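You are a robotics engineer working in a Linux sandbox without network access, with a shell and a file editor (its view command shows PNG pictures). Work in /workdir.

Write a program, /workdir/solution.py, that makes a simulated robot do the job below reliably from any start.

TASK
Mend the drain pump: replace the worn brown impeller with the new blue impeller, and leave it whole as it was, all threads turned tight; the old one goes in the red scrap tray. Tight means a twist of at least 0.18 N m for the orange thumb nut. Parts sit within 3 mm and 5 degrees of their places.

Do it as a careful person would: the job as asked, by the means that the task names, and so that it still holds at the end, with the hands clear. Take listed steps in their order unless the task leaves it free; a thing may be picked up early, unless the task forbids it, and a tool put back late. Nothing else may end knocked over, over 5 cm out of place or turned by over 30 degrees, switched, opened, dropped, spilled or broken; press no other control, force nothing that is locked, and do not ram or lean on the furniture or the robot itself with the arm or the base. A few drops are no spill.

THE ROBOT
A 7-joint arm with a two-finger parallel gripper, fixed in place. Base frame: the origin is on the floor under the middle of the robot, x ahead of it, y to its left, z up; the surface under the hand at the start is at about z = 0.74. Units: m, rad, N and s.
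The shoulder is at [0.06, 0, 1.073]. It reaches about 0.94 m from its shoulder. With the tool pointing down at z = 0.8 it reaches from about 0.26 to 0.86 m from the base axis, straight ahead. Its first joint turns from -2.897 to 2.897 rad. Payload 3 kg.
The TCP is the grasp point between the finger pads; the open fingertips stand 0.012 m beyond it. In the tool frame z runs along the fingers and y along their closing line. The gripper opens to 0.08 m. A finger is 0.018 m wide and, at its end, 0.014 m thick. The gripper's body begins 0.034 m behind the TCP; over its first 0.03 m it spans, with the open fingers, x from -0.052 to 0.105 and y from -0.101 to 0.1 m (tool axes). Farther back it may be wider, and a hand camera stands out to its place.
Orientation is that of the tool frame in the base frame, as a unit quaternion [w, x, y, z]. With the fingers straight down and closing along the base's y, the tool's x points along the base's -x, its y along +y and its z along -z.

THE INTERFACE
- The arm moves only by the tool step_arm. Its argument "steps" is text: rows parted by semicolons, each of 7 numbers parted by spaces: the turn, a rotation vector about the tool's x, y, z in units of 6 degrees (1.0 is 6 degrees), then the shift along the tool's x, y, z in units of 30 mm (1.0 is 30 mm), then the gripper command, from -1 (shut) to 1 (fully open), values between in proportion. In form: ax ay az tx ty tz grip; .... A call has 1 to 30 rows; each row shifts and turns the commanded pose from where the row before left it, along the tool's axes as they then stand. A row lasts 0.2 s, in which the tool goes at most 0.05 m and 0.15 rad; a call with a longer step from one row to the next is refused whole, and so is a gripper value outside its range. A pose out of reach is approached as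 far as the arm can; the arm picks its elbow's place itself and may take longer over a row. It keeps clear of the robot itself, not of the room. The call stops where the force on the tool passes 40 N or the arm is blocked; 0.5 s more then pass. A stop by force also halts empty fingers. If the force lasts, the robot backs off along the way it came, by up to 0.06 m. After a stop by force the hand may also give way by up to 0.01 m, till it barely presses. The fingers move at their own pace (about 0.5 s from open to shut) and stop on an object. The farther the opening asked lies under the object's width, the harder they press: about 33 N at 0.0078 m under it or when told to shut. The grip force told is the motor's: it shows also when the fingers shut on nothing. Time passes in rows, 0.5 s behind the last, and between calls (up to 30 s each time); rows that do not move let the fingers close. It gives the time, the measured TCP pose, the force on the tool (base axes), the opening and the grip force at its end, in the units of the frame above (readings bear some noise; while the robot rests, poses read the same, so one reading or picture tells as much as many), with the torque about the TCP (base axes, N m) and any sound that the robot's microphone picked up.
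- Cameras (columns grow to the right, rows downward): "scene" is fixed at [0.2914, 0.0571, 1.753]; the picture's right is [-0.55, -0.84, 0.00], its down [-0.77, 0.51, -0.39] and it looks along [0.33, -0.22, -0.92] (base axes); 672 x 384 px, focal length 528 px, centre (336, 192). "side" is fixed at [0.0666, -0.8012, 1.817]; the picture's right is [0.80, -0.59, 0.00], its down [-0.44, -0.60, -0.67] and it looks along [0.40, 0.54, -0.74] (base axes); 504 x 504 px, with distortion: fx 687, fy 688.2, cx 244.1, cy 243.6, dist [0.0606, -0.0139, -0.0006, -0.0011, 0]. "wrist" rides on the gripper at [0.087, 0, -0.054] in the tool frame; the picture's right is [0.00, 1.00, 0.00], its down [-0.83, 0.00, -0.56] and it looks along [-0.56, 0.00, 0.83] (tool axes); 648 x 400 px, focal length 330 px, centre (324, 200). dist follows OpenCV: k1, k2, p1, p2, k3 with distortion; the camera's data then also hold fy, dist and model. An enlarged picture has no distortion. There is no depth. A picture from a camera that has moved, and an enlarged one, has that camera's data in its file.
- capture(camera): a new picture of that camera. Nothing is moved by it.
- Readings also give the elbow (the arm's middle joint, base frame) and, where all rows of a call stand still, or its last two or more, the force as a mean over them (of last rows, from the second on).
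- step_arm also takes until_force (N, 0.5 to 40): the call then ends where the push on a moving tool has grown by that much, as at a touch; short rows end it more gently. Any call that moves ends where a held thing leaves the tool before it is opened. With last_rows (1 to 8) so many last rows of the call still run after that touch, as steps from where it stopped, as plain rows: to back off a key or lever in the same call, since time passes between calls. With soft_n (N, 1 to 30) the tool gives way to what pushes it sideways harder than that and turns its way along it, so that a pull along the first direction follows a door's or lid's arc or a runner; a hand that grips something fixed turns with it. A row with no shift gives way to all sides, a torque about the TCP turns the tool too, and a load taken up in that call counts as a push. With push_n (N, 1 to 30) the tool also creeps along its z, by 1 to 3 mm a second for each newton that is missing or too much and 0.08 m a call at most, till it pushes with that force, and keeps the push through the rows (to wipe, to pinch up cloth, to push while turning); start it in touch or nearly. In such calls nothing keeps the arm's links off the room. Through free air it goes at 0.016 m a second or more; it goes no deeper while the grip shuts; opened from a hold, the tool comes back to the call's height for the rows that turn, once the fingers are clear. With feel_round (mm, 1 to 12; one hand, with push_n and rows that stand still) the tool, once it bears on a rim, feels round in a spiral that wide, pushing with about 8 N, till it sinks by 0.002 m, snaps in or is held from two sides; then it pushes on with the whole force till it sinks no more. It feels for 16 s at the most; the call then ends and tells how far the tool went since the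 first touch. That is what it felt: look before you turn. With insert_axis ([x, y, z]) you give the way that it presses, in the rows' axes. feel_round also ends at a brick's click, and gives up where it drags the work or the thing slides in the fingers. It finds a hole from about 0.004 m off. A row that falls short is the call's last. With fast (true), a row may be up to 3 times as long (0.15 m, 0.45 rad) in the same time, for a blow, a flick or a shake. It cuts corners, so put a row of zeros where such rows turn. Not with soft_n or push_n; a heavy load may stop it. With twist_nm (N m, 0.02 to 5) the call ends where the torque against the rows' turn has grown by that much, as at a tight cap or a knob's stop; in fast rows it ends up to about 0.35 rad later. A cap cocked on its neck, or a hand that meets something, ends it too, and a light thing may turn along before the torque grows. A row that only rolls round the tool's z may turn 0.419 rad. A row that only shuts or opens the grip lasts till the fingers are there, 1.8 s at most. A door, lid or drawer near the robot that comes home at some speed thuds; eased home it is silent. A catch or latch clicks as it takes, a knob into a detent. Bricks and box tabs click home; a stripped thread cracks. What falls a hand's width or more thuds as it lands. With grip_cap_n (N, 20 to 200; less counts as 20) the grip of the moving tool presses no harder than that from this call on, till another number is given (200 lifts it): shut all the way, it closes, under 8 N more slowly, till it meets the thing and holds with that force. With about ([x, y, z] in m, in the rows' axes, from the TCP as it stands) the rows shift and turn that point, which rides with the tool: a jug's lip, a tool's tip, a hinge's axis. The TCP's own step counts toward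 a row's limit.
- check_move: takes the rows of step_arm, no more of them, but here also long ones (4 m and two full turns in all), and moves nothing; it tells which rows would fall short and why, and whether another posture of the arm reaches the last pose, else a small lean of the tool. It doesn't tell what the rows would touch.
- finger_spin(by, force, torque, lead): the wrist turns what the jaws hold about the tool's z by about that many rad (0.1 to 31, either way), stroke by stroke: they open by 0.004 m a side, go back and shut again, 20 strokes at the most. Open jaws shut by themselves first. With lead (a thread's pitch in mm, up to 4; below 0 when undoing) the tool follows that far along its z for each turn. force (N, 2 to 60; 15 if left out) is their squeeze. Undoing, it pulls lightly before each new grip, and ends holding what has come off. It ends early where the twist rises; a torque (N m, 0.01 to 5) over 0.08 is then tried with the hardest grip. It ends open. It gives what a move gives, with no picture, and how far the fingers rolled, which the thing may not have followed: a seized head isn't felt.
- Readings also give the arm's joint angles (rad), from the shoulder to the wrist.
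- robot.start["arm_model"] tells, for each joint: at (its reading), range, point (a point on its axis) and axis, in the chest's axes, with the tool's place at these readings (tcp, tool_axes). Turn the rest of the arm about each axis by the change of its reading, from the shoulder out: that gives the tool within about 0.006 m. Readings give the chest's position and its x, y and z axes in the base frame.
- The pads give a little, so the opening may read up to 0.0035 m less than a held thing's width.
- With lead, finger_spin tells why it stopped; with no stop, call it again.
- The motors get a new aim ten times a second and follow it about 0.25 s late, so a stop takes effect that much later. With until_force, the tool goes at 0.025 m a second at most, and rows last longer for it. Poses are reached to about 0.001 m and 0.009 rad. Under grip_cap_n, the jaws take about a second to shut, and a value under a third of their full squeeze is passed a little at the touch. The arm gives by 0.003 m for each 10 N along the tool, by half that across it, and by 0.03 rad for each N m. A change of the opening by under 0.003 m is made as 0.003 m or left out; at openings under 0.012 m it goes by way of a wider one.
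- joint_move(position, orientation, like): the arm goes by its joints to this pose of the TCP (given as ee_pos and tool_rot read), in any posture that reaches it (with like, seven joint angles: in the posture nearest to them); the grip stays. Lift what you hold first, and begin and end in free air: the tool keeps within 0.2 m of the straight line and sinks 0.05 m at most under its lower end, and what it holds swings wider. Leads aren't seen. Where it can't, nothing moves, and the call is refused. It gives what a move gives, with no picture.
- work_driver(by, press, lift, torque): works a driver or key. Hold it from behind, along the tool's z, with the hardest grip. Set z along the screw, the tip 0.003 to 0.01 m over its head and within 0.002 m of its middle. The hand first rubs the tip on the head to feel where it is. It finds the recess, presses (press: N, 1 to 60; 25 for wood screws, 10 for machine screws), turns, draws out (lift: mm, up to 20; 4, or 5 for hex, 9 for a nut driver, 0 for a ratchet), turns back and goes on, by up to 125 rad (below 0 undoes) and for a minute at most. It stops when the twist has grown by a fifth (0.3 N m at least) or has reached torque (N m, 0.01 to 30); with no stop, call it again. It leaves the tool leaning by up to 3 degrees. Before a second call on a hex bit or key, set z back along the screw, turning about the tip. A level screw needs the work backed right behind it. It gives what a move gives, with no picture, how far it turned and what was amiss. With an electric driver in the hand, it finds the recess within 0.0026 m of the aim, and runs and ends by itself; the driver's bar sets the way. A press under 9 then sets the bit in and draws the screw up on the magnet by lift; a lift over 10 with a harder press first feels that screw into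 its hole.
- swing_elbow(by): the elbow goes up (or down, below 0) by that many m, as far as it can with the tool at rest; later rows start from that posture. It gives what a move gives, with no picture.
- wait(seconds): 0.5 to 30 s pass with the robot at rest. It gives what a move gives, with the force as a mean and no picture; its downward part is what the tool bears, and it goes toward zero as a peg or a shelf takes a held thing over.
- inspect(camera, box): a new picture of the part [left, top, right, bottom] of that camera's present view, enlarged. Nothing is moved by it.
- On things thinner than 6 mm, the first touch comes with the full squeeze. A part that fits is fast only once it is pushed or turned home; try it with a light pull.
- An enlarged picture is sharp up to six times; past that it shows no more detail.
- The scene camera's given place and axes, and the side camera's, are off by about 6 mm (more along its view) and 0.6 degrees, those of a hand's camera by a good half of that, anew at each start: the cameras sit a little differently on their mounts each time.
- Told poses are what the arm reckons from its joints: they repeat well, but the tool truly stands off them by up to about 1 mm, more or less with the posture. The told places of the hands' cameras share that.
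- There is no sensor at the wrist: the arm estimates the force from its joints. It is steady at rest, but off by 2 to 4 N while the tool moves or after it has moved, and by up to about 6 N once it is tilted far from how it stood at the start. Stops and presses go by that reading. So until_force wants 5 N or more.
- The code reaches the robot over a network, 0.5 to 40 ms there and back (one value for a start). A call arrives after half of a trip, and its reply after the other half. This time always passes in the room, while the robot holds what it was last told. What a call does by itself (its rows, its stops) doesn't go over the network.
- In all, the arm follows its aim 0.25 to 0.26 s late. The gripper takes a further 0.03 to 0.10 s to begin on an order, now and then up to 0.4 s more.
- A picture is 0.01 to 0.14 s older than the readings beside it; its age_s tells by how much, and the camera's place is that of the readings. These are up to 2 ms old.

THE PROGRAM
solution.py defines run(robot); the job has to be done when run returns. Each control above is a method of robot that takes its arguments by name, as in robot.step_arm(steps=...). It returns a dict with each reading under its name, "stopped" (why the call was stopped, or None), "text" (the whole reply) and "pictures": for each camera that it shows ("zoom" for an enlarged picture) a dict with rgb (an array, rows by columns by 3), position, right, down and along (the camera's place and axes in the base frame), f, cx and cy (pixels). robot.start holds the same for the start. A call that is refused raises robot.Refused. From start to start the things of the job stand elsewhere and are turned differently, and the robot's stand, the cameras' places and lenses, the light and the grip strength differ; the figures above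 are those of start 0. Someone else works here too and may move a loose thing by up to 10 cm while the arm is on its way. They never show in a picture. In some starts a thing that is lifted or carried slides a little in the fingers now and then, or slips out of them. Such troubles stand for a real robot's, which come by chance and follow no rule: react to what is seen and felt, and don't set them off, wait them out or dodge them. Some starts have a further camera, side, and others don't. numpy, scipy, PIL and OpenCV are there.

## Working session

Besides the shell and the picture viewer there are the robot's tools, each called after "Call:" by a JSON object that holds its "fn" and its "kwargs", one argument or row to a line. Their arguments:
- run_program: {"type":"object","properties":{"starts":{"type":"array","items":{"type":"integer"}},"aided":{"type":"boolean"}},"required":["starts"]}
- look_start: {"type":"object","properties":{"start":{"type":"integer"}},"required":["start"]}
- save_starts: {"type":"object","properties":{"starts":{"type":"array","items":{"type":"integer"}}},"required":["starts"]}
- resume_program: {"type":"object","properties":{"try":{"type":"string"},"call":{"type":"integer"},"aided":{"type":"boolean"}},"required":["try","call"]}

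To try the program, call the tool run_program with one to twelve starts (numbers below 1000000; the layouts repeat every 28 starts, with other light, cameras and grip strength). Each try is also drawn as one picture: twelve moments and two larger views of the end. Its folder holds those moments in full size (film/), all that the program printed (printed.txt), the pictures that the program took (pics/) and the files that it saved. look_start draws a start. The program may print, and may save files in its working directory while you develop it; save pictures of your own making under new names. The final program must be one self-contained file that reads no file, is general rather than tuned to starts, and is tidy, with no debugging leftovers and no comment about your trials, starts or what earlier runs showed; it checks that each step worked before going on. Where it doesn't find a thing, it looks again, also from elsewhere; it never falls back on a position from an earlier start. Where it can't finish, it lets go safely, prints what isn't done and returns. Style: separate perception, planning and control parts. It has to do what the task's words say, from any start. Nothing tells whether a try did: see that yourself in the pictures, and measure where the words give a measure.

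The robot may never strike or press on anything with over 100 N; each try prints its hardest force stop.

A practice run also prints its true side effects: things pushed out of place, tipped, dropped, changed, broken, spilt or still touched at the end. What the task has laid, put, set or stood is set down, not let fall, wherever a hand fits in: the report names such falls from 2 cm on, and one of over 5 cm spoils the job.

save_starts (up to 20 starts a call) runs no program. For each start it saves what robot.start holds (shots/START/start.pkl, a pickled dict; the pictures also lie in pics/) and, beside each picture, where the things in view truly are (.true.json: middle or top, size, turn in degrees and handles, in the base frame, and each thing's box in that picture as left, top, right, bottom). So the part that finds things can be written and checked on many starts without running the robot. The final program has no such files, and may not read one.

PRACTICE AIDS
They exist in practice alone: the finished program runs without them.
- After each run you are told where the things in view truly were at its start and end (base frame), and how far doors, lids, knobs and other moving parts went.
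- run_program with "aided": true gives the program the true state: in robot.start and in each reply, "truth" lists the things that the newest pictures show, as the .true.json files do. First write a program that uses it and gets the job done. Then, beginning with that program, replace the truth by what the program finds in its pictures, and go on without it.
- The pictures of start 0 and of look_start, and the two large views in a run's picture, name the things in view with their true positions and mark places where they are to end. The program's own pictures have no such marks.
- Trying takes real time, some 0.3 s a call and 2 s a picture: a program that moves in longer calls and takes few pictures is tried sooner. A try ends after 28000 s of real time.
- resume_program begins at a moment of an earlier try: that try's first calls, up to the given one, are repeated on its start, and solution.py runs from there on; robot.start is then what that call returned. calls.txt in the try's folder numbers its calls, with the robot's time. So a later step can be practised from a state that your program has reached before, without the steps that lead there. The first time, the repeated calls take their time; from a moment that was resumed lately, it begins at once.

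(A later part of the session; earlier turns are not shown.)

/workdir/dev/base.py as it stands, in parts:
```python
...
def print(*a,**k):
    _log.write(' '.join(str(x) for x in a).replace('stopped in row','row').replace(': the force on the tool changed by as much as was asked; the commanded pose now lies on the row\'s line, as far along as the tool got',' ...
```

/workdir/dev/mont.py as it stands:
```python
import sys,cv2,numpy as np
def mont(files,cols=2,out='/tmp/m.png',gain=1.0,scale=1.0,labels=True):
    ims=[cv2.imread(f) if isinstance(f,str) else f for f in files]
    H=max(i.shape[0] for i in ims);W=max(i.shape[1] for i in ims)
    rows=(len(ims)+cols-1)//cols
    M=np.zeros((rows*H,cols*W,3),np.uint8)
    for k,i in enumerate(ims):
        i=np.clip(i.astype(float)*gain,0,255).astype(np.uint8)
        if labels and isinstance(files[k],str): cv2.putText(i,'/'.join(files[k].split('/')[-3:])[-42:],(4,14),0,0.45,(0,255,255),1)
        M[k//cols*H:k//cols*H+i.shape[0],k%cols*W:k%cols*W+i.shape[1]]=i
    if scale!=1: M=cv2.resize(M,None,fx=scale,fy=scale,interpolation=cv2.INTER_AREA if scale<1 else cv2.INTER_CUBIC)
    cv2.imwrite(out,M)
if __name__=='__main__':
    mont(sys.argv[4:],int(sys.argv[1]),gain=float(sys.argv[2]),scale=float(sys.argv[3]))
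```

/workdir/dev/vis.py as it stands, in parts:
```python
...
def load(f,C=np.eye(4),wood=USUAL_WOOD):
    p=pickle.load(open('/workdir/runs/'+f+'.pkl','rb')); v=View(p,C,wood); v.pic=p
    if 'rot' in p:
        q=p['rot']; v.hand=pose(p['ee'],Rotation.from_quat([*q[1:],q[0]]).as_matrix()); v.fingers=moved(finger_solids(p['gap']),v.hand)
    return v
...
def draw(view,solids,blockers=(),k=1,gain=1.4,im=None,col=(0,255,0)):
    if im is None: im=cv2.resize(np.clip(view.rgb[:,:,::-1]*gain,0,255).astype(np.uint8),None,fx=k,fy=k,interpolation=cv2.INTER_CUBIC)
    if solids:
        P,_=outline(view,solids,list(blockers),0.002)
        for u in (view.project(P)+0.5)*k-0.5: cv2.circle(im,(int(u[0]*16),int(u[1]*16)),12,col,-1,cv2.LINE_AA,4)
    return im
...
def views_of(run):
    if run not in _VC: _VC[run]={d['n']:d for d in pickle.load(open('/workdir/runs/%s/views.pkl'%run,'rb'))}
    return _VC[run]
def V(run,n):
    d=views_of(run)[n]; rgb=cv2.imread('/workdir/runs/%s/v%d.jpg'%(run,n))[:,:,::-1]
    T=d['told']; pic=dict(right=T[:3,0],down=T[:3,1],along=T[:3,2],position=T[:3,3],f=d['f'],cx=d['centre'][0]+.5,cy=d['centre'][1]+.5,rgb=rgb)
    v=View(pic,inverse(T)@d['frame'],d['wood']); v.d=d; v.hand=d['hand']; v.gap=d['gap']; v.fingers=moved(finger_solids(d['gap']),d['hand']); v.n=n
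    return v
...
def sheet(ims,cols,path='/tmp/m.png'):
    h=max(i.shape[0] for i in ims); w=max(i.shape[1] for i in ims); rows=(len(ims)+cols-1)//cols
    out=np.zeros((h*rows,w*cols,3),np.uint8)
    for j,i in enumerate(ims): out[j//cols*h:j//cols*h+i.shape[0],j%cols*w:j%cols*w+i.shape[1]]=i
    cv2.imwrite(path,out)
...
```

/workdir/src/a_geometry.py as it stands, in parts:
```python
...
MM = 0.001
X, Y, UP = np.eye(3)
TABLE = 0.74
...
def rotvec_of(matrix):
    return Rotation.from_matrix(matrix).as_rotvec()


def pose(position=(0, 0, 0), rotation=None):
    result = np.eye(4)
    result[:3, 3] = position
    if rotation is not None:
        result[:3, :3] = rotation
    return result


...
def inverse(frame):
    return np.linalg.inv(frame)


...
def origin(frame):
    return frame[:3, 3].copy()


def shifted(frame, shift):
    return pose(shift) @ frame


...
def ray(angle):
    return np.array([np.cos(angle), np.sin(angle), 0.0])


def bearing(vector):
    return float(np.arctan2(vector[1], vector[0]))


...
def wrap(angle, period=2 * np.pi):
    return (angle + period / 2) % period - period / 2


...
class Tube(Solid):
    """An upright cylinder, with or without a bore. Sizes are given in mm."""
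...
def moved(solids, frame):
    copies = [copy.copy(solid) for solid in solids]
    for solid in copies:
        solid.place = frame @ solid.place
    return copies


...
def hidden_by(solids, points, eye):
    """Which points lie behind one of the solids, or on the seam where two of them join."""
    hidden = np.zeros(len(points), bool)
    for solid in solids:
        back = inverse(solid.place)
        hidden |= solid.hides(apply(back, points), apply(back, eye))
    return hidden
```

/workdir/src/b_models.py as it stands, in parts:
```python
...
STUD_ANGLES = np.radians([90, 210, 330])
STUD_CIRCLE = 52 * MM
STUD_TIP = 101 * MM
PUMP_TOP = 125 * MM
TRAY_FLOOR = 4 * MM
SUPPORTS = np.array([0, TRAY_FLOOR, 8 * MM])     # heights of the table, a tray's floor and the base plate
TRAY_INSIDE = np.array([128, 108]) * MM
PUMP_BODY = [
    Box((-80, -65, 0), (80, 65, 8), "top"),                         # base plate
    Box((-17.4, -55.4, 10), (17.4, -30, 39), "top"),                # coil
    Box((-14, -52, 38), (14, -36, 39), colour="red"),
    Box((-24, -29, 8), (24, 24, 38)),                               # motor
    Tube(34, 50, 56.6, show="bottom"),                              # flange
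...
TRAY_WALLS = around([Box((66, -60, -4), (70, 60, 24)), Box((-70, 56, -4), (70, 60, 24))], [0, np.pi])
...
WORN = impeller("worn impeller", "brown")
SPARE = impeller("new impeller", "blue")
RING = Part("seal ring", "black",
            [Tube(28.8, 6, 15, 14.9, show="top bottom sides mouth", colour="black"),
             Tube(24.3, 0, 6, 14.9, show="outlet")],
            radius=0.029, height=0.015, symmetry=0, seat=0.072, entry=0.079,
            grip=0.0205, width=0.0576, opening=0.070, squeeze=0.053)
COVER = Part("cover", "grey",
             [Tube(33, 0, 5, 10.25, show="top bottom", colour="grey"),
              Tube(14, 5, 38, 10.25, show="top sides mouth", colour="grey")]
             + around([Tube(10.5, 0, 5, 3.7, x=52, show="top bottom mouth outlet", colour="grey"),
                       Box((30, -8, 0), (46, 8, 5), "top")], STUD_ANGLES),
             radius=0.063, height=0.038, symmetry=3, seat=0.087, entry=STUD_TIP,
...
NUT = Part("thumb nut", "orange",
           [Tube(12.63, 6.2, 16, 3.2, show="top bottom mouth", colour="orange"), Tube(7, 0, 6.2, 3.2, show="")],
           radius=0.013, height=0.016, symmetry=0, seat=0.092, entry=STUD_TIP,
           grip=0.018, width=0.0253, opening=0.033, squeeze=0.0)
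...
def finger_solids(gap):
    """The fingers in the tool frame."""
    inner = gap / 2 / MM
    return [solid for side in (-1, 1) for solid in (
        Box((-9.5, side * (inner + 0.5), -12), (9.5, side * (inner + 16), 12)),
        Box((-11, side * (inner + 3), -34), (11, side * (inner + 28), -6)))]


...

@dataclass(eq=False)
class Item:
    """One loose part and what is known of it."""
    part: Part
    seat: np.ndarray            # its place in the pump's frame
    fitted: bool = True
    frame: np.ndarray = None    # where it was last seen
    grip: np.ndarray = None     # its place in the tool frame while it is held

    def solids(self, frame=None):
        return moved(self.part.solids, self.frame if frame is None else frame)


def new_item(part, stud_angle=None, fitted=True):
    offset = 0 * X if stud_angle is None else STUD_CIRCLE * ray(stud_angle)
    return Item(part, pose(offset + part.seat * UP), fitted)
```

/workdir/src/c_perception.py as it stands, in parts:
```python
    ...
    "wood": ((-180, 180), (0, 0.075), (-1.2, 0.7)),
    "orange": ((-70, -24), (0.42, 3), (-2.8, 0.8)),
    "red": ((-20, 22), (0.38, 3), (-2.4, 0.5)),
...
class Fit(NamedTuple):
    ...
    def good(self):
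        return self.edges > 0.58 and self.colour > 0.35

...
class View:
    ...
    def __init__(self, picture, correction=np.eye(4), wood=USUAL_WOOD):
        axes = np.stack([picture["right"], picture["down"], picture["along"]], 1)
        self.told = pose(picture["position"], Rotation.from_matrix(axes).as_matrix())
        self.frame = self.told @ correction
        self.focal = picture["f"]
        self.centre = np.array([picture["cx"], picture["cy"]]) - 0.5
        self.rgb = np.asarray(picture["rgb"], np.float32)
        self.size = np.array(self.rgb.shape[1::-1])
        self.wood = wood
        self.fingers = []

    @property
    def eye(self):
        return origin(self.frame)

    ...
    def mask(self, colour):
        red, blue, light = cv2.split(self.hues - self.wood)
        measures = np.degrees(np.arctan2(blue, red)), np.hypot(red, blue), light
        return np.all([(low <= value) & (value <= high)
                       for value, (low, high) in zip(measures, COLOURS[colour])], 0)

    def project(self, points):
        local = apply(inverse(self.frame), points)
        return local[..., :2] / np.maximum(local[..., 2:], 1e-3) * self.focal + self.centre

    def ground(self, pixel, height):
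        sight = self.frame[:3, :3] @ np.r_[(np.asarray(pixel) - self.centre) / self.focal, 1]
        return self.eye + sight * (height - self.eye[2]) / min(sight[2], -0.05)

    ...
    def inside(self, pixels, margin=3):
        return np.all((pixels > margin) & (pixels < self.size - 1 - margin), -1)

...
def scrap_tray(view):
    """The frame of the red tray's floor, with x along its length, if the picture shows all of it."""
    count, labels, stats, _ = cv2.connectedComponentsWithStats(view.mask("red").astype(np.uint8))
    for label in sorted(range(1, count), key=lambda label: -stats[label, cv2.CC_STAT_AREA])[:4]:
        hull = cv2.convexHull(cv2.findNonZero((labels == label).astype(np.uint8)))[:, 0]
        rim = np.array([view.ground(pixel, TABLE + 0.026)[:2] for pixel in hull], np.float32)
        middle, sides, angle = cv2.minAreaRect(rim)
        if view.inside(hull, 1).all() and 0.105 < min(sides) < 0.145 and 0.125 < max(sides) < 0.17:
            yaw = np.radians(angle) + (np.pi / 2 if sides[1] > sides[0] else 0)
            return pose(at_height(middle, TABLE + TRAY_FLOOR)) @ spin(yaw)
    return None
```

```bash
cd /workdir; grep -n "!!" runs/012_start23/log.txt | head; n=$(grep -n "!!" runs/012_start23/log.txt | head -1 | cut -d: -f1); sed -n "$((n-32)),$((n+12))p" runs/012_start23/log.txt | cut -c1-190; grep -h -o "STOP.*" runs/012_start*/log.txt | sed 's/[0-9]\+/N/g' | sort | uniq -c
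```

```text
146: 204.1 c116 !! SETBACK in unscrew the fingers did not close on the nut [([0.484, -0.216, 0.748], -84.0, 0), ([0.549, -0.009, 0.84], 117.0, 0), ([0.559, -0.098, 0.84], -83.0, 0)]
430: 545.5 c320 !! SETBACK in set_down the worn impeller met something on its way down [([0.576, -0.436, 0.812], -162.0, 1)]
454: 573.1 c335 !! SETBACK in set_down the worn impeller met something on its way down [([0.577, -0.433, 0.812], -162.0, 0)]
478: 605.1 c350 !! SETBACK in set_down the worn impeller met something on its way down [([0.578, -0.433, 0.785], -164.0, 1)]
502: 635.0 c365 !! SETBACK in set_down the worn impeller met something on its way down [([0.578, -0.432, 0.797], -163.0, 0)]
528: 668.9 c382 !! SETBACK in set_down the worn impeller met something on its way down [([0.577, -0.434, 0.786], -164.0, 1)]
552: 699.6 c397 !! SETBACK in set_down the worn impeller met something on its way down [([0.579, -0.435, 0.791], -164.0, 1)]
 178.2 c94     arm 2  [0.4834, -0.2167, 0.8374] F [0.8, 0.0, 0.1] Mz 0.06 gap 0.0327 0.1 q7 -0.305 
 178.2 c95    look 95 f750
 178.2 c95     track 2 [483.0 -217.0 740.0 y168.7 t0.0] e0.99 c0.94 0.0s
 178.2 c95     on_support thumb nut [483.0 -217.0 740.0 y168.7 t0.0] e0.98 c0.95 0.1s
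 178.2 c95 > park thumb nut
 178.2 c95 > unscrew thumb nut
 178.2 c95 > reach_fitted thumb nut
 179.5 c96     arm 3  [0.484, -0.2172, 0.9154] F [-0.7, 1.1, 0.1] Mz -0.1 gap 0.0327 0.1 q7 -0.534 
 182.6 c97     arm 13  [0.5621, -0.017, 0.9148] F [-0.9, -0.1, 0.3] Mz 0.0 gap 0.0327 0.1 q7 1.674 
 183.3 c98     arm 1  [0.5611, -0.0161, 0.9147] F [-1.0, -0.3, 0.3] Mz 0.11 gap 0.0327 0.2 q7 1.667 
 183.3 c99    look 99 f444
 183.3 c99     track 31 [589.9 -62.2 740.1 y-87.1 t0.0] e0.87 c0.83 0.2s
 183.3 c99    PUMP [590.0 -62.3 740.1 y-87.1 t0.0] [([0.591, -0.061, 0.79], -87.0, 0)]
 183.3 c99     on_seat thumb nut [561.8 -18.6 831.0 y-87.1 t0.1] e0.95 c0.66 0.1s
 183.3 c99    SEAT thumb nut -1.03
 184.5 c100     arm 1  [0.5611, -0.0161, 0.9147] F [-1.0, -0.4, 0.4] Mz 0.11 gap 0.0327 0.1 q7 1.667 
 185.4 c101     arm 2  [0.5621, -0.0195, 0.8766] F [-0.5, -0.7, 0.9] Mz 0.29 gap 0.0327 0.0 q7 1.766 
 186.2 c102     arm 1  [0.5613, -0.0178, 0.877] F [-0.8, -0.6, 0.6] Mz 0.14 gap 0.0327 0.0 q7 1.772 
 188.1 c103     arm 7 {'until_force': 8} [0.5631, -0.0189, 0.8496] F [0.9, 0.5, 0.3] Mz 0.16 gap 0.0327 0.0 q7 1.836 
 188.8 c104     arm 1  [0.5612, -0.0189, 0.8483] F [0.9, 1.0, 0.4] Mz 0.12 gap 0.0327 0.1 q7 1.836 
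 189.6 c105     arm 1  [0.5614, -0.0185, 0.8495] F [0.4, 1.2, 0.3] Mz -0.05 gap 0.0327 0.1 q7 1.838 
 190.3 c106     arm 1  [0.5615, -0.0185, 0.8489] F [0.9, 0.7, 0.7] Mz -0.07 gap 0.0327 0.0 q7 1.838 
 191.0 c107     arm 1  [0.5618, -0.0188, 0.8491] F [0.6, 0.7, 0.3] Mz 0.01 gap 0.0327 0.0 q7 1.834 
 191.0 c108    look 108 f330
 191.8 c109     arm 1  [0.5631, -0.0191, 0.8491] F [0.8, 0.1, 0.3] Mz 0.07 gap 0.0327 0.2 q7 1.833 
 192.6 c110     arm 1  [0.5625, -0.019, 0.8491] F [0.3, 0.2, -0.1] Mz 0.09 gap 0.0327 0.1 q7 1.833 
 193.3 c111     arm 1  [0.5606, -0.0192, 0.8491] F [0.0, 0.6, -0.1] Mz 0.23 gap 0.0327 0.1 q7 1.836 
 194.0 c112     arm 1  [0.5628, -0.019, 0.8493] F [0.1, 0.8, 0.0] Mz 0.07 gap 0.0327 0.1 q7 1.836 
 194.8 c113     arm 1  [0.5622, -0.0196, 0.8482] F [0.0, 0.4, 0.0] Mz 0.21 gap 0.0327 0.1 q7 1.831 
 197.1 c114     arm 6 {'grip_cap_n': 200} [0.5625, -0.0194, 0.8487] F [-0.3, 1.4, 1.5] Mz 0.06 gap 0.0232 42.9 q7 1.513 
 199.9 c115     arm 11  [0.5593, -0.0187, 0.8498] F [-10.0, 0.3, 4.8] Mz 0.19 gap 0.0232 43.2 q7 -2.621 
 204.1 c116     arm 15 {'grip_cap_n': 200} [0.5645, -0.0216, 0.8499] F [7.2, -7.1, 0.3] Mz 0.17 gap 0.0 29.5 q7 1.161 
 204.1 c116 !! SETBACK in unscrew the fingers did not close on the nut [([0.484, -0.216, 0.748], -84.0, 0), ([0.549, -0.009, 0.84], 117.0, 0), ([0.559, -0.098, 0.84], -83.0, 0)]
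 204.1 c116 > back_off 
 205.4 c117     arm 1  [0.5647, -0.0216, 0.8501] F [0.2, -0.9, 0.8] Mz 0.12 gap 0.008 0.0 q7 1.162 
 206.6 c118     arm 3  [0.5622, -0.0191, 0.914] F [-0.4, 1.1, -0.3] Mz 0.01 gap 0.008 0.1 q7 1.009 
 206.6 c118 > park thumb nut
 206.6 c118 > unscrew thumb nut
 206.6 c118 > reach_fitted thumb nut
 208.3 c119     arm 6  [0.5619, -0.0192, 0.9149] F [0.6, 1.4, 1.2] Mz 0.07 gap 0.008 0.1 q7 1.696 
 209.1 c120     arm 1  [0.562, -0.019, 0.915] F [0.5, 1.5, 1.3] Mz 0.06 gap 0.008 0.1 q7 1.693 
 209.1 c121    look 121 f441
 209.1 c121     track 31 [578.5 -51.6 740.1 y-83.0 t0.0] e0.69 c0.68 0.5s
 209.1 c121    PUMP [578.2 -50.6 740.1 y-82.7 t0.0] [([0.579, -0.049, 0.79], -83.0, 0)]
 209.1 c121     on_seat thumb nut [546.7 -9.1 831.9 y-82.7 t0.2] e0.98 c0.40 0.1s
     66 STOP stopped in row N: the force on the tool changed by as much as was ask
     29 STOP stopped in row N: the force on the tool changed by as much as was aske
      1 STOP stopped in row N: the force on the tool passed its limit at N N (the
      1 STOP stopped in row N: the force on the tool passed its limit at N N (the 
     15 STOP stopped in row N: the held thing left the tool; the commanded pose is 
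      1 STOP stopped in row N: the held thing left the tool; the commanded pose is  heard: thud
      1 STOP stopped in row N: the held thing left the tool; the commanded pose is heard: thud
      6 STOP stopped in row N: the torque grew by the amount asked; the commanded 
     95 STOP stopped in row N: the torque grew by the amount asked; the commanded p
```

```bash
cd /workdir; python3 - <<'E'
import pickle
s=pickle.load(open('shots/0/start.pkl','rb'))
print({k:(v if k not in('pictures','arm_model') else '...') for k,v in s.items()})
print(s['arm_model'])
print({k:v for k,v in s['pictures']['wrist'].items() if k!='rgb'})
E
grep -n "snap" -A8 dev/base.py | head -30; grep -rn "swing_elbow" runs/*/solution.py | head -3; grep -h -i "elbow" runs/00*/printed.txt | head -5
```

```text
{'stopped': None, 'text': 't: 0.0\nee_pos: [0.376, -0.1095, 1.0885]\ntool_rot: [0.002, -0.001, 1.0, -0.001]\nft_force: [0.0, 0.0, 0.0]\nmoment: [0.0, 0.0, 0.0]\nfinger_gap: 0.0799\ngrip_force: 0.0\njoint angles: [-0.26, -0.7, -0.065, 2.667, -0.047, 1.171, -0.293]\nelbow: [-0.077, 0.0311, 1.368]\nchest position: [0.0, 0.0002, 1.0731]\nchest axes: [[1.0, 0.0004, 0.0], [-0.0004, 1.0, 0.0], [0.0, 0.0, 1.0]]', 't': 0.0, 'ee_pos': [0.376, -0.1095, 1.0885], 'tool_rot': [0.002, -0.001, 1.0, -0.001], 'ft_force': [0.0, 0.0, 0.0], 'moment': [0.0, 0.0, 0.0], 'finger_gap': 0.0799, 'grip_force': 0.0, 'joint angles': [-0.26, -0.7, -0.065, 2.667, -0.047, 1.171, -0.293], 'elbow': [-0.077, 0.0311, 1.368], 'chest position': [0.0, 0.0002, 1.0731], 'chest axes': [[1.0, 0.0004, 0.0], [-0.0004, 1.0, 0.0], [0.0, 0.0, 1.0]], 'pictures': '...', 'arm_model': '...'}
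{'at': [-0.26023, -0.6997, -0.0651, 2.66704, -0.04677, 1.17059, -0.29287], 'range': [[-2.86234, 2.86234], [-1.72788, 1.72788], [-2.86234, 2.86234], [0.10472, 3.03687], [-2.86234, 2.86234], [-0.57596, 3.12414], [-3.64774, 2.07694]], 'point': [[0.06, 0.0, 0.0], [0.06, 0.0, 0.0], [-0.1367, 0.0524, 0.2417], [-0.0772, 0.031, 0.2948], [0.2913, -0.0839, 0.2223], [0.2913, -0.0839, 0.2223], [0.3759, -0.1095, 0.1155]], 'axis': [[0.0, 0.0, 1.0], [0.2574, 0.9663, 0.0], [-0.6224, 0.1657, 0.765], [0.3049, 0.9515, 0.0419], [0.883, -0.2659, -0.3867], [0.2879, 0.9577, -0.0012], [0.0027, -0.002, -1.0]], 'slides': [False, False, False, False, False, False, False], 'tcp': [0.3762, -0.1097, 0.0155], 'tool_axes': [[-1.0, -0.0009, -0.0027], [-0.0009, 1.0, -0.002], [0.0027, -0.002, -1.0]]}
{'position': array([ 0.2908, -0.1097,  1.1425]), 'right': array([-8.e-04,  1.e+00, -2.e-03]), 'down': array([0.8248, 0.0018, 0.5654]), 'along': array([ 0.5654, -0.0012, -0.8248]), 'f': 329.9, 'cx': 324.0, 'cy': 200.0, 'age_s': 0.022}
60:    def snap(s,name=None,cam='wrist'):
61-        z=s.r.capture(camera=cam)['pictures'][cam]
62-        if name: cv2.imwrite(name+'.png',z['rgb'][:,:,::-1]); pickle.dump(z,open(name+'.pkl','wb'))
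63-        return z
64-    def look(s,P,yaw,dist,pitch=0.0):
65-        R=down(yaw)@Rot.from_rotvec([0,pitch,0]).as_matrix()
66-        s.move(np.asarray(P)-R@(CAM_P+dist*CAM_AL),R,tag='look')
67-    def fine(s,p,R=None,tol=0.0003,n=4,**kw):
68-        R=s.R if R is None else R
elbow: [0.1332, -0.0158, 1.391]
dict_keys(['stopped', 'text', 't', 'ee_pos', 'tool_rot', 'ft_force', 'moment', 'finger_gap', 'grip_force', 'joint angles', 'elbow', "joints allow a turn about the tool's z of", 'chest position', 'chest axes', 'truth', 'pictures']) dict_keys([])
elbow: [0.1731, -0.1339, 1.3489]
{'stopped': None, 't': 61.7, 'ee_pos': [0.523, -0.1267, 0.8501], 'tool_rot': [0.004, 0.957, 0.292, -0.002], 'ft_force': [-2.0, 0.6, -1.7], 'mean force': [-2.12, 0.57, -1.5], 'moment': [-0.1, -0.2, -0.05], 'finger_gap': 0.0385, 'grip_force': 0.1, 'joint angles': [-1.257, 0.377, 0.925, 2.436, -0.613, 0.555, -3.564], 'elbow': [0.1731, -0.1339, 1.3489], 'chest position': [0.0, 0.0002, 1.0731], 'chest axes': [[1.0, 0.0, 0.0], [0.0, 1.0, 0.0], [0.0, 0.0, 1.0]], 'fingers rolled': -6.283, 'strokes': 6, 'pictures': {}}
elbow: [0.174, -0.124, 1.353]
```

```bash
cd /workdir; sed -n 405,458p runs/012_start23/log.txt | cut -c1-170 | grep -v "look\|track\|in_fing"; python3 - <<'E'
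exec(open('/workdir/dev/vis.py').read())
for run in ('012_start23','012_start2'):
    D=views_of(run); ns=sorted(D)
    v0=D[ns[0]]
    for n in ns[:14]:
        d=D[n]; M=inverse(d['hand'])@d['told']
        print(n,int(d['f']),np.round(origin(M)*1000,2),np.round(np.degrees(rotvec_of(M[:3,:3])),2))
E
```

```text
 513.9 c303     arm 1 {'grip_cap_n': 200} [0.576, -0.049, 0.8323] F [0.5, 0.0, 0.5] Mz -0.03 gap 0.0129 43.6 q7 -0.993 
 513.9 c303 > draw_off worn impeller
 515.4 c304     arm 5 {'until_force': 7} [0.5762, -0.0491, 0.8398] F [0.7, 0.5, -0.3] Mz 0.04 gap 0.0129 43.1 q7 -0.986 
 516.5 c305     arm 3  [0.5761, -0.0491, 0.8607] F [0.4, -0.3, -0.1] Mz -0.13 gap 0.0129 42.7 q7 -0.967 
 517.5 c306     arm 2  [0.5768, -0.0489, 0.9148] F [0.0, 0.3, -0.5] Mz 0.04 gap 0.0129 43.0 q7 -0.922 
 517.5 c307    LOAD worn impeller [-0.09 -0.76 -0.38] tilt [-0.3 -0.5] [([0.578, -0.049, 0.898], -84.0, 0)]
 517.5 c307 > find_tray worn impeller
 518.7 c308     arm 3  [0.5757, -0.0491, 0.9751] F [0.4, 1.9, 0.4] Mz -0.04 gap 0.0129 42.7 q7 -0.876 
 521.2 c309     arm 10  [0.5473, -0.4228, 0.9736] F [0.8, 1.6, 1.1] Mz 0.05 gap 0.0129 42.6 q7 -0.562 
 522.0 c310     arm 1  [0.5456, -0.4234, 0.9753] F [0.6, 0.9, 1.1] Mz 0.11 gap 0.0129 42.9 q7 -0.552 
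 522.0 c311 > set_down worn impeller
 523.3 c312     arm 5  [0.5584, -0.4364, 0.9755] F [0.6, 1.2, 0.7] Mz 0.13 gap 0.0129 43.2 q7 -0.298 
 524.1 c313     arm 3  [0.5593, -0.4369, 0.9728] F [0.2, 0.5, 0.9] Mz 0.19 gap 0.0129 43.4 q7 -0.288 
 524.8 c314     arm 3  [0.5611, -0.4372, 0.9629] F [0.1, 1.6, 0.6] Mz 0.19 gap 0.0129 43.0 q7 -0.25 
 524.8 c315    LOAD worn impeller [-1.47 -0.83 -0.21] tilt [-0.3 -0.6] [([0.562, -0.439, 0.946], -155.0, 1)]
 525.6 c316     arm 6  [0.5625, -0.4374, 0.9519] F [0.7, 0.5, -0.3] Mz 0.2 gap 0.0129 42.9 q7 -0.236 
 529.4 c317     arm 30 {'until_force': 5} [0.5647, -0.4365, 0.9297] F [0.6, 1.2, 0.9] Mz 0.32 gap 0.0129 43.3 q7 -0.223 
 532.7 c318     arm 30 {'until_force': 5} [0.5666, -0.437, 0.9103] F [0.6, 0.1, 1.6] Mz 0.19 gap 0.0129 43.0 q7 -0.201 
 539.2 c319     arm 30 {'until_force': 5} [0.5707, -0.4358, 0.8684] F [1.3, 1.0, 1.3] Mz 0.01 gap 0.0129 42.9 q7 -0.161 
 545.5 c320     arm 28 {'until_force': 5} [0.575, -0.4345, 0.8287] F [1.7, 0.7, 1.6] Mz 0.29 gap 0.0129 42.8 q7 -0.115 
 545.5 c320 !! SETBACK in set_down the worn impeller met something on its way down [([0.576, -0.436, 0.812], -162.0, 1)]
 545.5 c320 > back_off worn impeller
 546.8 c321     arm 3  [0.5756, -0.4338, 0.9153] F [-0.2, 0.6, 0.4] Mz 0.06 gap 0.0129 43.5 q7 -0.106 
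 546.8 c321 > scrap worn impeller
 546.8 c322    LOAD worn impeller [-1.44 -0.91 -0.16] tilt [-0.3 -0.7] [([0.576, -0.435, 0.898], -162.0, 1)]
 546.8 c322 > find_tray worn impeller
 547.6 c323     arm 2  [0.5752, -0.4337, 0.9255] F [-0.1, 0.5, 0.6] Mz 0.0 gap 0.0129 43.0 q7 -0.101 
 549.0 c324     arm 4  [0.5462, -0.428, 0.9754] F [2.4, 0.5, -0.4] Mz 0.07 gap 0.0129 43.7 q7 -0.642 
 549.7 c325     arm 1  [0.5453, -0.4282, 0.9752] F [2.2, 0.7, -0.5] Mz 0.11 gap 0.0129 43.4 q7 -0.646 
 549.7 c326 > set_down worn impeller
 550.9 c327     arm 5  [0.5582, -0.4378, 0.9755] F [0.1, -0.8, 0.7] Mz 0.05 gap 0.0129 42.8 q7 -0.325 
 551.7 c328     arm 3  [0.5597, -0.4375, 0.9707] F [0.8, 0.0, 1.1] Mz 0.07 gap 0.0129 42.9 q7 -0.293 
 552.4 c329     arm 3  [0.5613, -0.4378, 0.9673] F [1.0, 0.2, 1.6] Mz 0.12 gap 0.0129 43.4 q7 -0.274 
 552.4 c330    LOAD worn impeller [-1.25 -0.78 -0.01] tilt [-0.3 -0.6] [([0.562, -0.439, 0.95], -153.0, 0)]
 553.2 c331     arm 6  [0.564, -0.4371, 0.9487] F [1.1, 0.2, -0.3] Mz 0.07 gap 0.0129 43.2 q7 -0.253 
 556.0 c332     arm 30 {'until_force': 5} [0.5658, -0.4366, 0.9342] F [1.1, 0.8, 0.9] Mz 0.25 gap 0.0129 42.6 q7 -0.246 
 560.7 c333     arm 30 {'until_force': 5} [0.5696, -0.4356, 0.9056] F [1.3, 0.3, -0.4] Mz 0.26 gap 0.0129 42.5 q7 -0.206 
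 567.4 c334     arm 30 {'until_force': 5} [0.5745, -0.4335, 0.8641] F [0.0, 1.4, 0.4] Mz 0.27 gap 0.0129 43.4 q7 -0.169 
 573.1 c335     arm 26 {'until_force': 5} [0.5762, -0.4322, 0.829] F [1.0, 1.2, 0.7] Mz 0.24 gap 0.0129 42.9 q7 -0.119 
 573.1 c335 !! SETBACK in set_down the worn impeller met something on its way down [([0.577, -0.433, 0.812], -162.0, 0)]
 573.1 c335 > back_off worn impeller
 574.3 c336     arm 3  [0.5758, -0.4324, 0.9148] F [0.2, -0.1, -1.2] Mz -0.04 gap 0.0129 42.9 q7 -0.115 
 574.3 c336 > scrap worn impeller
5 329 [ 86.61  -1.12 -54.15] [-26.79 -26.76  87.13]
6 329 [ 86.62  -1.02 -54.15] [-26.8  -26.75  87.11]
10 389 [ 85.98  -0.4  -53.85] [-26.8  -26.74  87.16]
14 445 [ 86.83  -0.97 -53.85] [-26.76 -26.74  87.17]
17 445 [ 86.75  -1.12 -53.86] [-26.75 -26.82  87.19]
21 543 [ 87.61  -0.66 -53.67] [-26.84 -26.84  87.12]
25 385 [ 87.03   0.78 -54.02] [-26.78 -26.88  87.16]
29 329 [ 86.61   0.83 -53.94] [-26.75 -26.86  87.13]
30 2538 [ 86.7    0.8  -53.94] [-26.75 -26.86  87.13]
33 329 [ 87.43   0.15 -54.11] [-26.69 -26.81  87.21]
36 329 [ 86.45  -1.07 -53.92] [-26.85 -26.74  87.19]
39 329 [ 85.75  -0.2  -54.  ] [-26.68 -26.78  87.14]
43 372 [ 85.79  -0.51 -53.98] [-26.75 -26.78  87.19]
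53 329 [ 85.7    0.22 -53.9 ] [-26.71 -26.91  87.15]
4 329 [ 85.81  -0.23 -54.04] [-26.96 -26.65  87.04]
5 329 [ 85.71  -0.24 -54.04] [-26.98 -26.64  87.06]
9 388 [ 86.31   1.45 -54.  ] [-26.67 -26.67  87.08]
13 444 [ 85.43   0.01 -53.9 ] [-26.84 -26.72  87.13]
16 442 [ 85.33   0.09 -53.9 ] [-26.8  -26.7   87.05]
20 543 [ 85.8   -0.96 -54.09] [-26.85 -26.66  87.11]
24 388 [ 87.48  -0.63 -54.18] [-26.93 -26.86  87.1 ]
28 329 [ 87.58  -0.48 -53.92] [-26.83 -26.89  86.97]
29 2163 [ 87.58  -0.48 -53.92] [-26.83 -26.89  86.97]
32 329 [ 86.32  -1.26 -53.9 ] [-26.89 -26.75  87.02]
35 329 [ 85.76  -0.01 -54.1 ] [-26.9  -26.58  87.16]
38 329 [ 86.45   1.17 -53.61] [-26.7  -26.78  87.05]
42 390 [ 86.79   0.92 -54.05] [-26.67 -26.85  86.94]
52 329 [ 86.48   1.36 -54.26] [-26.58 -26.73  87.12]
```

```bash
cd /workdir; mkdir -p old && cp -r src old/src_v1 && python3 - <<'E'
import re
def sub(path, old, new, count=1):
    s=open(path).read(); assert old in s, (path, old); open(path,'w').write(s.replace(old,new,count))
sub('src/a_geometry.py','''    """Which points lie behind one of the solids, or on the seam where two of them join."""''','''    """Which of the points the solids hide from the eye. A seam between two solids counts as hidden."""''')
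p='src/b_models.py'
sub(p,'''grip=0.0205, width=0.0576, opening=0.070, squeeze=0.053)''','''grip=0.0205, width=0.0576, opening=0.070, squeeze=0.048)''')
sub(p,'''           [Tube(12.63, 6.2, 16, 3.2, show="top bottom mouth", colour="orange"), Tube(7, 0, 6.2, 3.2, show="")],
           radius=0.013, height=0.016, symmetry=0, seat=0.092, entry=STUD_TIP,''','''           [Tube(12.63, 5.85, 14.9, 3.16, show="top bottom", colour="orange"),
            Tube(11.73, 14.9, 16, 3.16, show="top mouth", colour="orange"),
            Tube(6.9, 0, 5.85, 3.16, show="bottom")],
           radius=0.013, height=0.016, symmetry=0, seat=0.0924, entry=STUD_TIP,''')
s=open(p).read()
s=s[:s.index('@dataclass(eq=False)\nclass Item')]+'''@dataclass(eq=False)
class Item:
    """One loose part and what is known of it."""
    part: Part
    seat: np.ndarray            # its place in the pump's frame
    fitted: bool = True
    height: float = 0.0         # above its seat, while it is fitted
    frame: np.ndarray = None    # where it was last seen; None if it has to be sought
    near: np.ndarray = None     # where it went missing
    grip: np.ndarray = None     # its place in the tool frame, while it is held

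    @property
    def name(self):
        return self.part.name

    def solids(self, frame=None):
        return moved(self.part.solids, self.frame if frame is None else frame)


class Work:
    """What is known of the things on the table."""

    def __init__(self):
        self.nuts = [Item(NUT, pose(STUD_CIRCLE * ray(angle) + NUT.seat * UP)) for angle in STUD_ANGLES]
        self.cover, self.ring, self.worn = (Item(part, pose(part.seat * UP)) for part in (COVER, RING, WORN))
        self.spare = Item(SPARE, pose(SPARE.seat * UP), fitted=False)
        self.items = self.nuts + [self.cover, self.ring, self.worn, self.spare]
        self.pump = self.tray = self.held = None

    def seat(self, item):
        return self.pump @ item.seat

    def fitted_solids(self, parts=(NUT, COVER, RING, WORN, SPARE), but=None):
        """The fitted parts of these kinds, in the pump's frame."""
        return [solid for item in self.items if item.fitted and item.part in parts and item is not but
                for solid in item.solids(shifted(item.seat, item.height * UP))]

    def pump_model(self):
        return PUMP_BODY + self.fitted_solids((NUT, COVER, RING))

    def loose(self, but=None):
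        return [item for item in self.items
                if not item.fitted and item.frame is not None and item not in (but, self.held)]

    def loose_solids(self, but=None):
        return [solid for item in self.loose(but) for solid in item.solids()]

    def load_solids(self, hand):
        return self.held.solids(hand @ self.held.grip) if self.held else []

    def surroundings(self, item):
        """All known solids but those of one item."""
        tray = [] if self.tray is None else moved(TRAY_WALLS, self.tray)
        return moved(PUMP_BODY + self.fitted_solids(but=item), self.pump) + self.loose_solids(but=item) + tray

    def lose(self, item, near):
        item.fitted, item.frame, item.near = False, None, near
        if self.held is item:
            self.held = None

    def in_tray(self, item):
        x, y, z = origin(inverse(self.tray) @ item.frame)
        return bool(np.all(np.abs([x, y]) < TRAY_INSIDE / 2 - 0.012) and z < 0.005)


'''
open(p,'w').write(s)

p='src/c_perception.py'
sub(p,'''"orange": ((-70, -24), (0.42, 3), (-2.8, 0.8)),''','''"orange": ((-70, -16), (0.33, 3), (-2.8, 0.8)),''')
sub(p,'''return self.edges > 0.58 and self.colour > 0.35''','''return self.edges > 0.58 and self.score > 1.0''')
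sub(p,'''        self.wood = wood
        self.fingers = []
''','''        self.wood = wood
        self.hand, self.gap, self.fingers = None, None, []

    def add_hand(self, hand, gap):
        self.hand, self.gap, self.fingers = hand, gap, moved(finger_solids(gap), hand)
''')
sub(p,'''        rim = np.array([view.ground(pixel, TABLE + 0.026)[:2] for pixel in hull], np.float32)
        middle, sides, angle = cv2.minAreaRect(rim)
        if view.inside(hull, 1).all() and 0.105 < min(sides) < 0.145 and 0.125 < max(sides) < 0.17:
''','''        rim, foot = (np.array([view.ground(pixel, height)[:2] for pixel in hull], np.float32)
                     for height in (TABLE + TRAY_HEIGHT, TABLE))
        area, plan = cv2.intersectConvexConvex(rim, foot)
        if area <= 0 or not view.inside(hull, 1).all():
            continue
        middle, sides, angle = cv2.minAreaRect(plan)
        if 0.1 < min(sides) < 0.135 and 0.12 < max(sides) < 0.155:
''')
sub('src/b_models.py','''TRAY_FLOOR = 4 * MM
''','''TRAY_FLOOR, TRAY_HEIGHT = 4 * MM, 28 * MM
''')
E
cat > /tmp/t.py <<'E'
exec(open('/workdir/dev/vis.py').read())
import os
for s in (0,1,2,3,5,8,9,14,18,19,23,25):
    run='012_start%d'%s
    D=views_of(run)
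    T=[t for f in glob.glob('/workdir/shots/%d/pics/*scene*.true.json'%s) for t in (lambda j: j if isinstance(j,list) else j.get('things',j))(json.load(open(f)))]
    t=[t for t in T if 'scrap' in t['name']][0]
    if s==0: print(t)
    out=[]
    for n in sorted(D):
        if D[n]['f']<331 and D[n]['hand'][2,3]>0.96 and n>25:
            v=V(run,n); F=scrap_tray(v)
            if F is not None: out.append((n,np.round((origin(F)-t.get('centre',t.get('top')))[:2]*1000).tolist(), round(np.degrees(wrap(bearing(F[:3,0])-np.radians(t['yaw']),np.pi)))))
    print(s,out[:6])
E
python3 /tmp/t.py
```

```text
{'name': 'scrap', 'top': [0.632, -0.363, 0.744], 'size': [0.134, 0.114], 'yaw': -113.0}
0 [(35, [4.0, -3.0], -1), (38, [4.0, -3.0], -1), (292, [5.0, -2.0], -1)]
1 [(39, [6.0, 2.0], 1), (250, [0.0, 1.0], 1), (252, [1.0, 1.0], 1), (255, [6.0, 3.0], 0), (275, [0.0, 1.0], 0), (279, [2.0, 2.0], 1)]
2 []
3 [(36, [-8.0, -7.0], 0), (329, [-1.0, 1.0], 0), (330, [-1.0, 1.0], 0), (337, [5.0, 10.0], 0), (338, [-1.0, 1.0], 0), (341, [5.0, 10.0], 0)]
5 [(35, [1.0, -2.0], 0), (38, [-0.0, -1.0], 0), (284, [-2.0, 1.0], 0), (285, [0.0, 1.0], 0), (288, [-1.0, 2.0], 0), (289, [-1.0, 2.0], 0)]
8 [(39, [2.0, 0.0], 0), (326, [-5.0, -5.0], 0), (330, [2.0, 2.0], 0), (333, [4.0, 2.0], 0), (334, [4.0, 2.0], 0), (342, [3.0, 2.0], 0)]
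9 [(39, [1.0, 0.0], 0), (108, [2.0, 0.0], 0), (113, [1.0, -1.0], 0), (124, [1.0, -1.0], 0), (129, [1.0, -1.0], 0), (151, [1.0, -0.0], 0)]
14 [(38, [2.0, -2.0], -1), (432, [4.0, -2.0], 0), (437, [1.0, -2.0], 0), (452, [0.0, -3.0], -1)]
18 [(39, [1.0, -5.0], 0), (634, [3.0, -4.0], 0)]
19 [(35, [1.0, -1.0], 0), (38, [2.0, -0.0], 0), (288, [1.0, -0.0], 0), (289, [1.0, -0.0], 0), (296, [0.0, -0.0], 0), (308, [-3.0, -1.0], 0)]
23 [(39, [-1.0, -4.0], 0), (330, [-3.0, 2.0], 0)]
25 [(39, [-1.0, -3.0], 0)]
```

```bash
cd /workdir; cat > /tmp/t.py <<'E'
exec(open('/workdir/dev/vis.py').read())
ims=[]
for s in (0,1,2,3,5,8,9,14,18,19,23,25):
    run='012_start%d'%s
    D=views_of(run)
    T=[t for f in glob.glob('/workdir/shots/%d/pics/*scene*.true.json'%s) for t in (lambda j: j if isinstance(j,list) else j.get('things',j))(json.load(open(f)))]
    t=[t for t in T if 'scrap' in t['name']][0]; c=np.array(t['top'])
    k=0
    for n in sorted(D):
        if D[n]['f']<331 and D[n]['hand'][2,3]>0.96 and n>25:
            view=V(run,n)
            if not view.inside(view.project(c),50): continue
            count, labels, stats, _ = cv2.connectedComponentsWithStats(view.mask("red").astype(np.uint8))
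            label=1+np.argmax(stats[1:,4])
            hull = cv2.convexHull(cv2.findNonZero((labels == label).astype(np.uint8)))[:, 0]
            o=[]
            for H in (0.028,0.032,0.036):
                rim, foot = (np.array([view.ground(pixel, height)[:2] for pixel in hull], np.float32) for height in (TABLE + H, TABLE))
                area, plan = cv2.intersectConvexConvex(rim, foot)
                if area<=0: o.append('none'); continue
                m,sd,a=cv2.minAreaRect(plan)
                o.append('%s %s'%(np.round((m-c[:2])*1000),np.round(np.sort(sd)*1000)))
            print(s,n,o); k+=1
            if s in (2,3) and len(ims)<4: 
                im=draw(view,None); cv2.polylines(im,[hull],True,(0,255,0)); ims.append(im)
            if k>=3: break
sheet(ims,2)
E
python3 /tmp/t.py
```

```text
0 35 ['[ 4. -3.] [115. 137.]', '[ 2. -1.] [110. 134.]', '[1. 1.] [106. 131.]']
0 38 ['[ 4. -3.] [115. 135.]', 'none', '[2. 2.] [108. 128.]']
0 292 ['[ 5. -2.] [114. 139.]', '[ 3. -1.] [112. 137.]', '[1. 1.] [112. 135.]']
1 36 ['[-21. -33.] [ 82. 168.]', '[-12.  -6.] [121. 152.]', '[-3. -2.] [111. 125.]']
1 39 ['[6. 2.] [118. 125.]', '[-1.  0.] [117. 129.]', '[18.  7.] [127. 167.]']
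1 250 ['[0. 1.] [116. 134.]', '[-12.  -6.] [121. 153.]', '[-24. -34.] [ 76. 163.]']
2 38 ['[  5. -22.] [138. 167.]', '[-1.  2.] [109. 126.]', '[-1.  5.] [106. 121.]']
2 291 ['none', 'none', 'none']
3 36 ['[-8. -7.] [127. 152.]', '[-11. -10.] [126. 150.]', '[-5. -3.] [107. 128.]']
3 39 ['[25. 34.] [ 84. 168.]', '[-2.  0.] [114. 130.]', '[15. 11.] [132. 166.]']
3 122 ['[12. 14.] [137. 163.]', '[-11.  -9.] [126. 150.]', '[-4. -3.] [108. 127.]']
5 35 ['[ 1. -2.] [116. 135.]', '[-0.  1.] [113. 131.]', '[-1.  3.] [111. 126.]']
5 38 ['[-0. -1.] [118. 133.]', '[  1. -18.] [129. 167.]', '[ 19. -28.] [ 81. 160.]']
5 284 ['[-2.  1.] [122. 140.]', '[ 19. -24.] [ 80. 170.]', '[ 17. -22.] [ 78. 167.]']
8 36 ['[-24. -30.] [ 81. 171.]', '[-8. -6.] [125. 149.]', '[-1. -1.] [109. 128.]']
8 39 ['[2. 0.] [117. 134.]', '[-0. -1.] [115. 130.]', '[18.  7.] [131. 167.]']
8 326 ['[-5. -5.] [128. 151.]', '[ 0. -0.] [111. 133.]', '[-26. -31.] [ 76. 164.]']
9 36 ['none', '[-1. -2.] [108. 134.]', '[-4. -4.] [102. 132.]']
9 39 ['[1. 0.] [112. 133.]', '[-2. -1.] [107. 130.]', '[-22. -11.] [136. 143.]']
9 108 ['[2. 0.] [113. 137.]', '[-14. -16.] [140. 145.]', '[-4. -3.] [101. 133.]']
14 38 ['[ 2. -2.] [116. 132.]', '[-2. -2.] [113. 126.]', '[-5. -2.] [110. 121.]']
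14 291 ['none', '[8. 8.] [132. 157.]', '[8. 8.] [132. 157.]']
14 432 ['[ 4. -2.] [119. 134.]', '[ 1. -3.] [118. 129.]', '[19.  5.] [128. 167.]']
18 36 ['[4. 4.] [116. 119.]', '[4. 6.] [113. 115.]', '[3. 9.] [109. 111.]']
18 39 ['[ 1. -5.] [116. 133.]', '[ 0. 12.] [123. 155.]', '[0. 1.] [111. 123.]']
18 337 ['none', 'none', '[-3.  2.] [121. 135.]']
19 35 ['[ 1. -1.] [116. 134.]', '[19. -5.] [132. 168.]', '[-5. -0.] [111. 124.]']
19 38 ['[ 2. -0.] [118. 133.]', '[-1.  1.] [117. 128.]', '[-3.  2.] [116. 123.]']
19 288 ['[ 1. -0.] [117. 137.]', '[-1. -1.] [115. 134.]', '[14.  1.] [135. 157.]']
23 39 ['[-1. -4.] [114. 133.]', '[-2. -1.] [110. 128.]', '[-2.  2.] [106. 123.]']
23 311 ['none', 'none', 'none']
23 315 ['none', 'none', '[-3.  3.] [112. 134.]']
25 39 ['[-1. -3.] [116. 133.]', '[-1. -0.] [114. 127.]', '[-1.  3.] [112. 122.]']
25 297 ['none', '[-4.  1.] [122. 137.]', '[-1.  1.] [112. 136.]']
```

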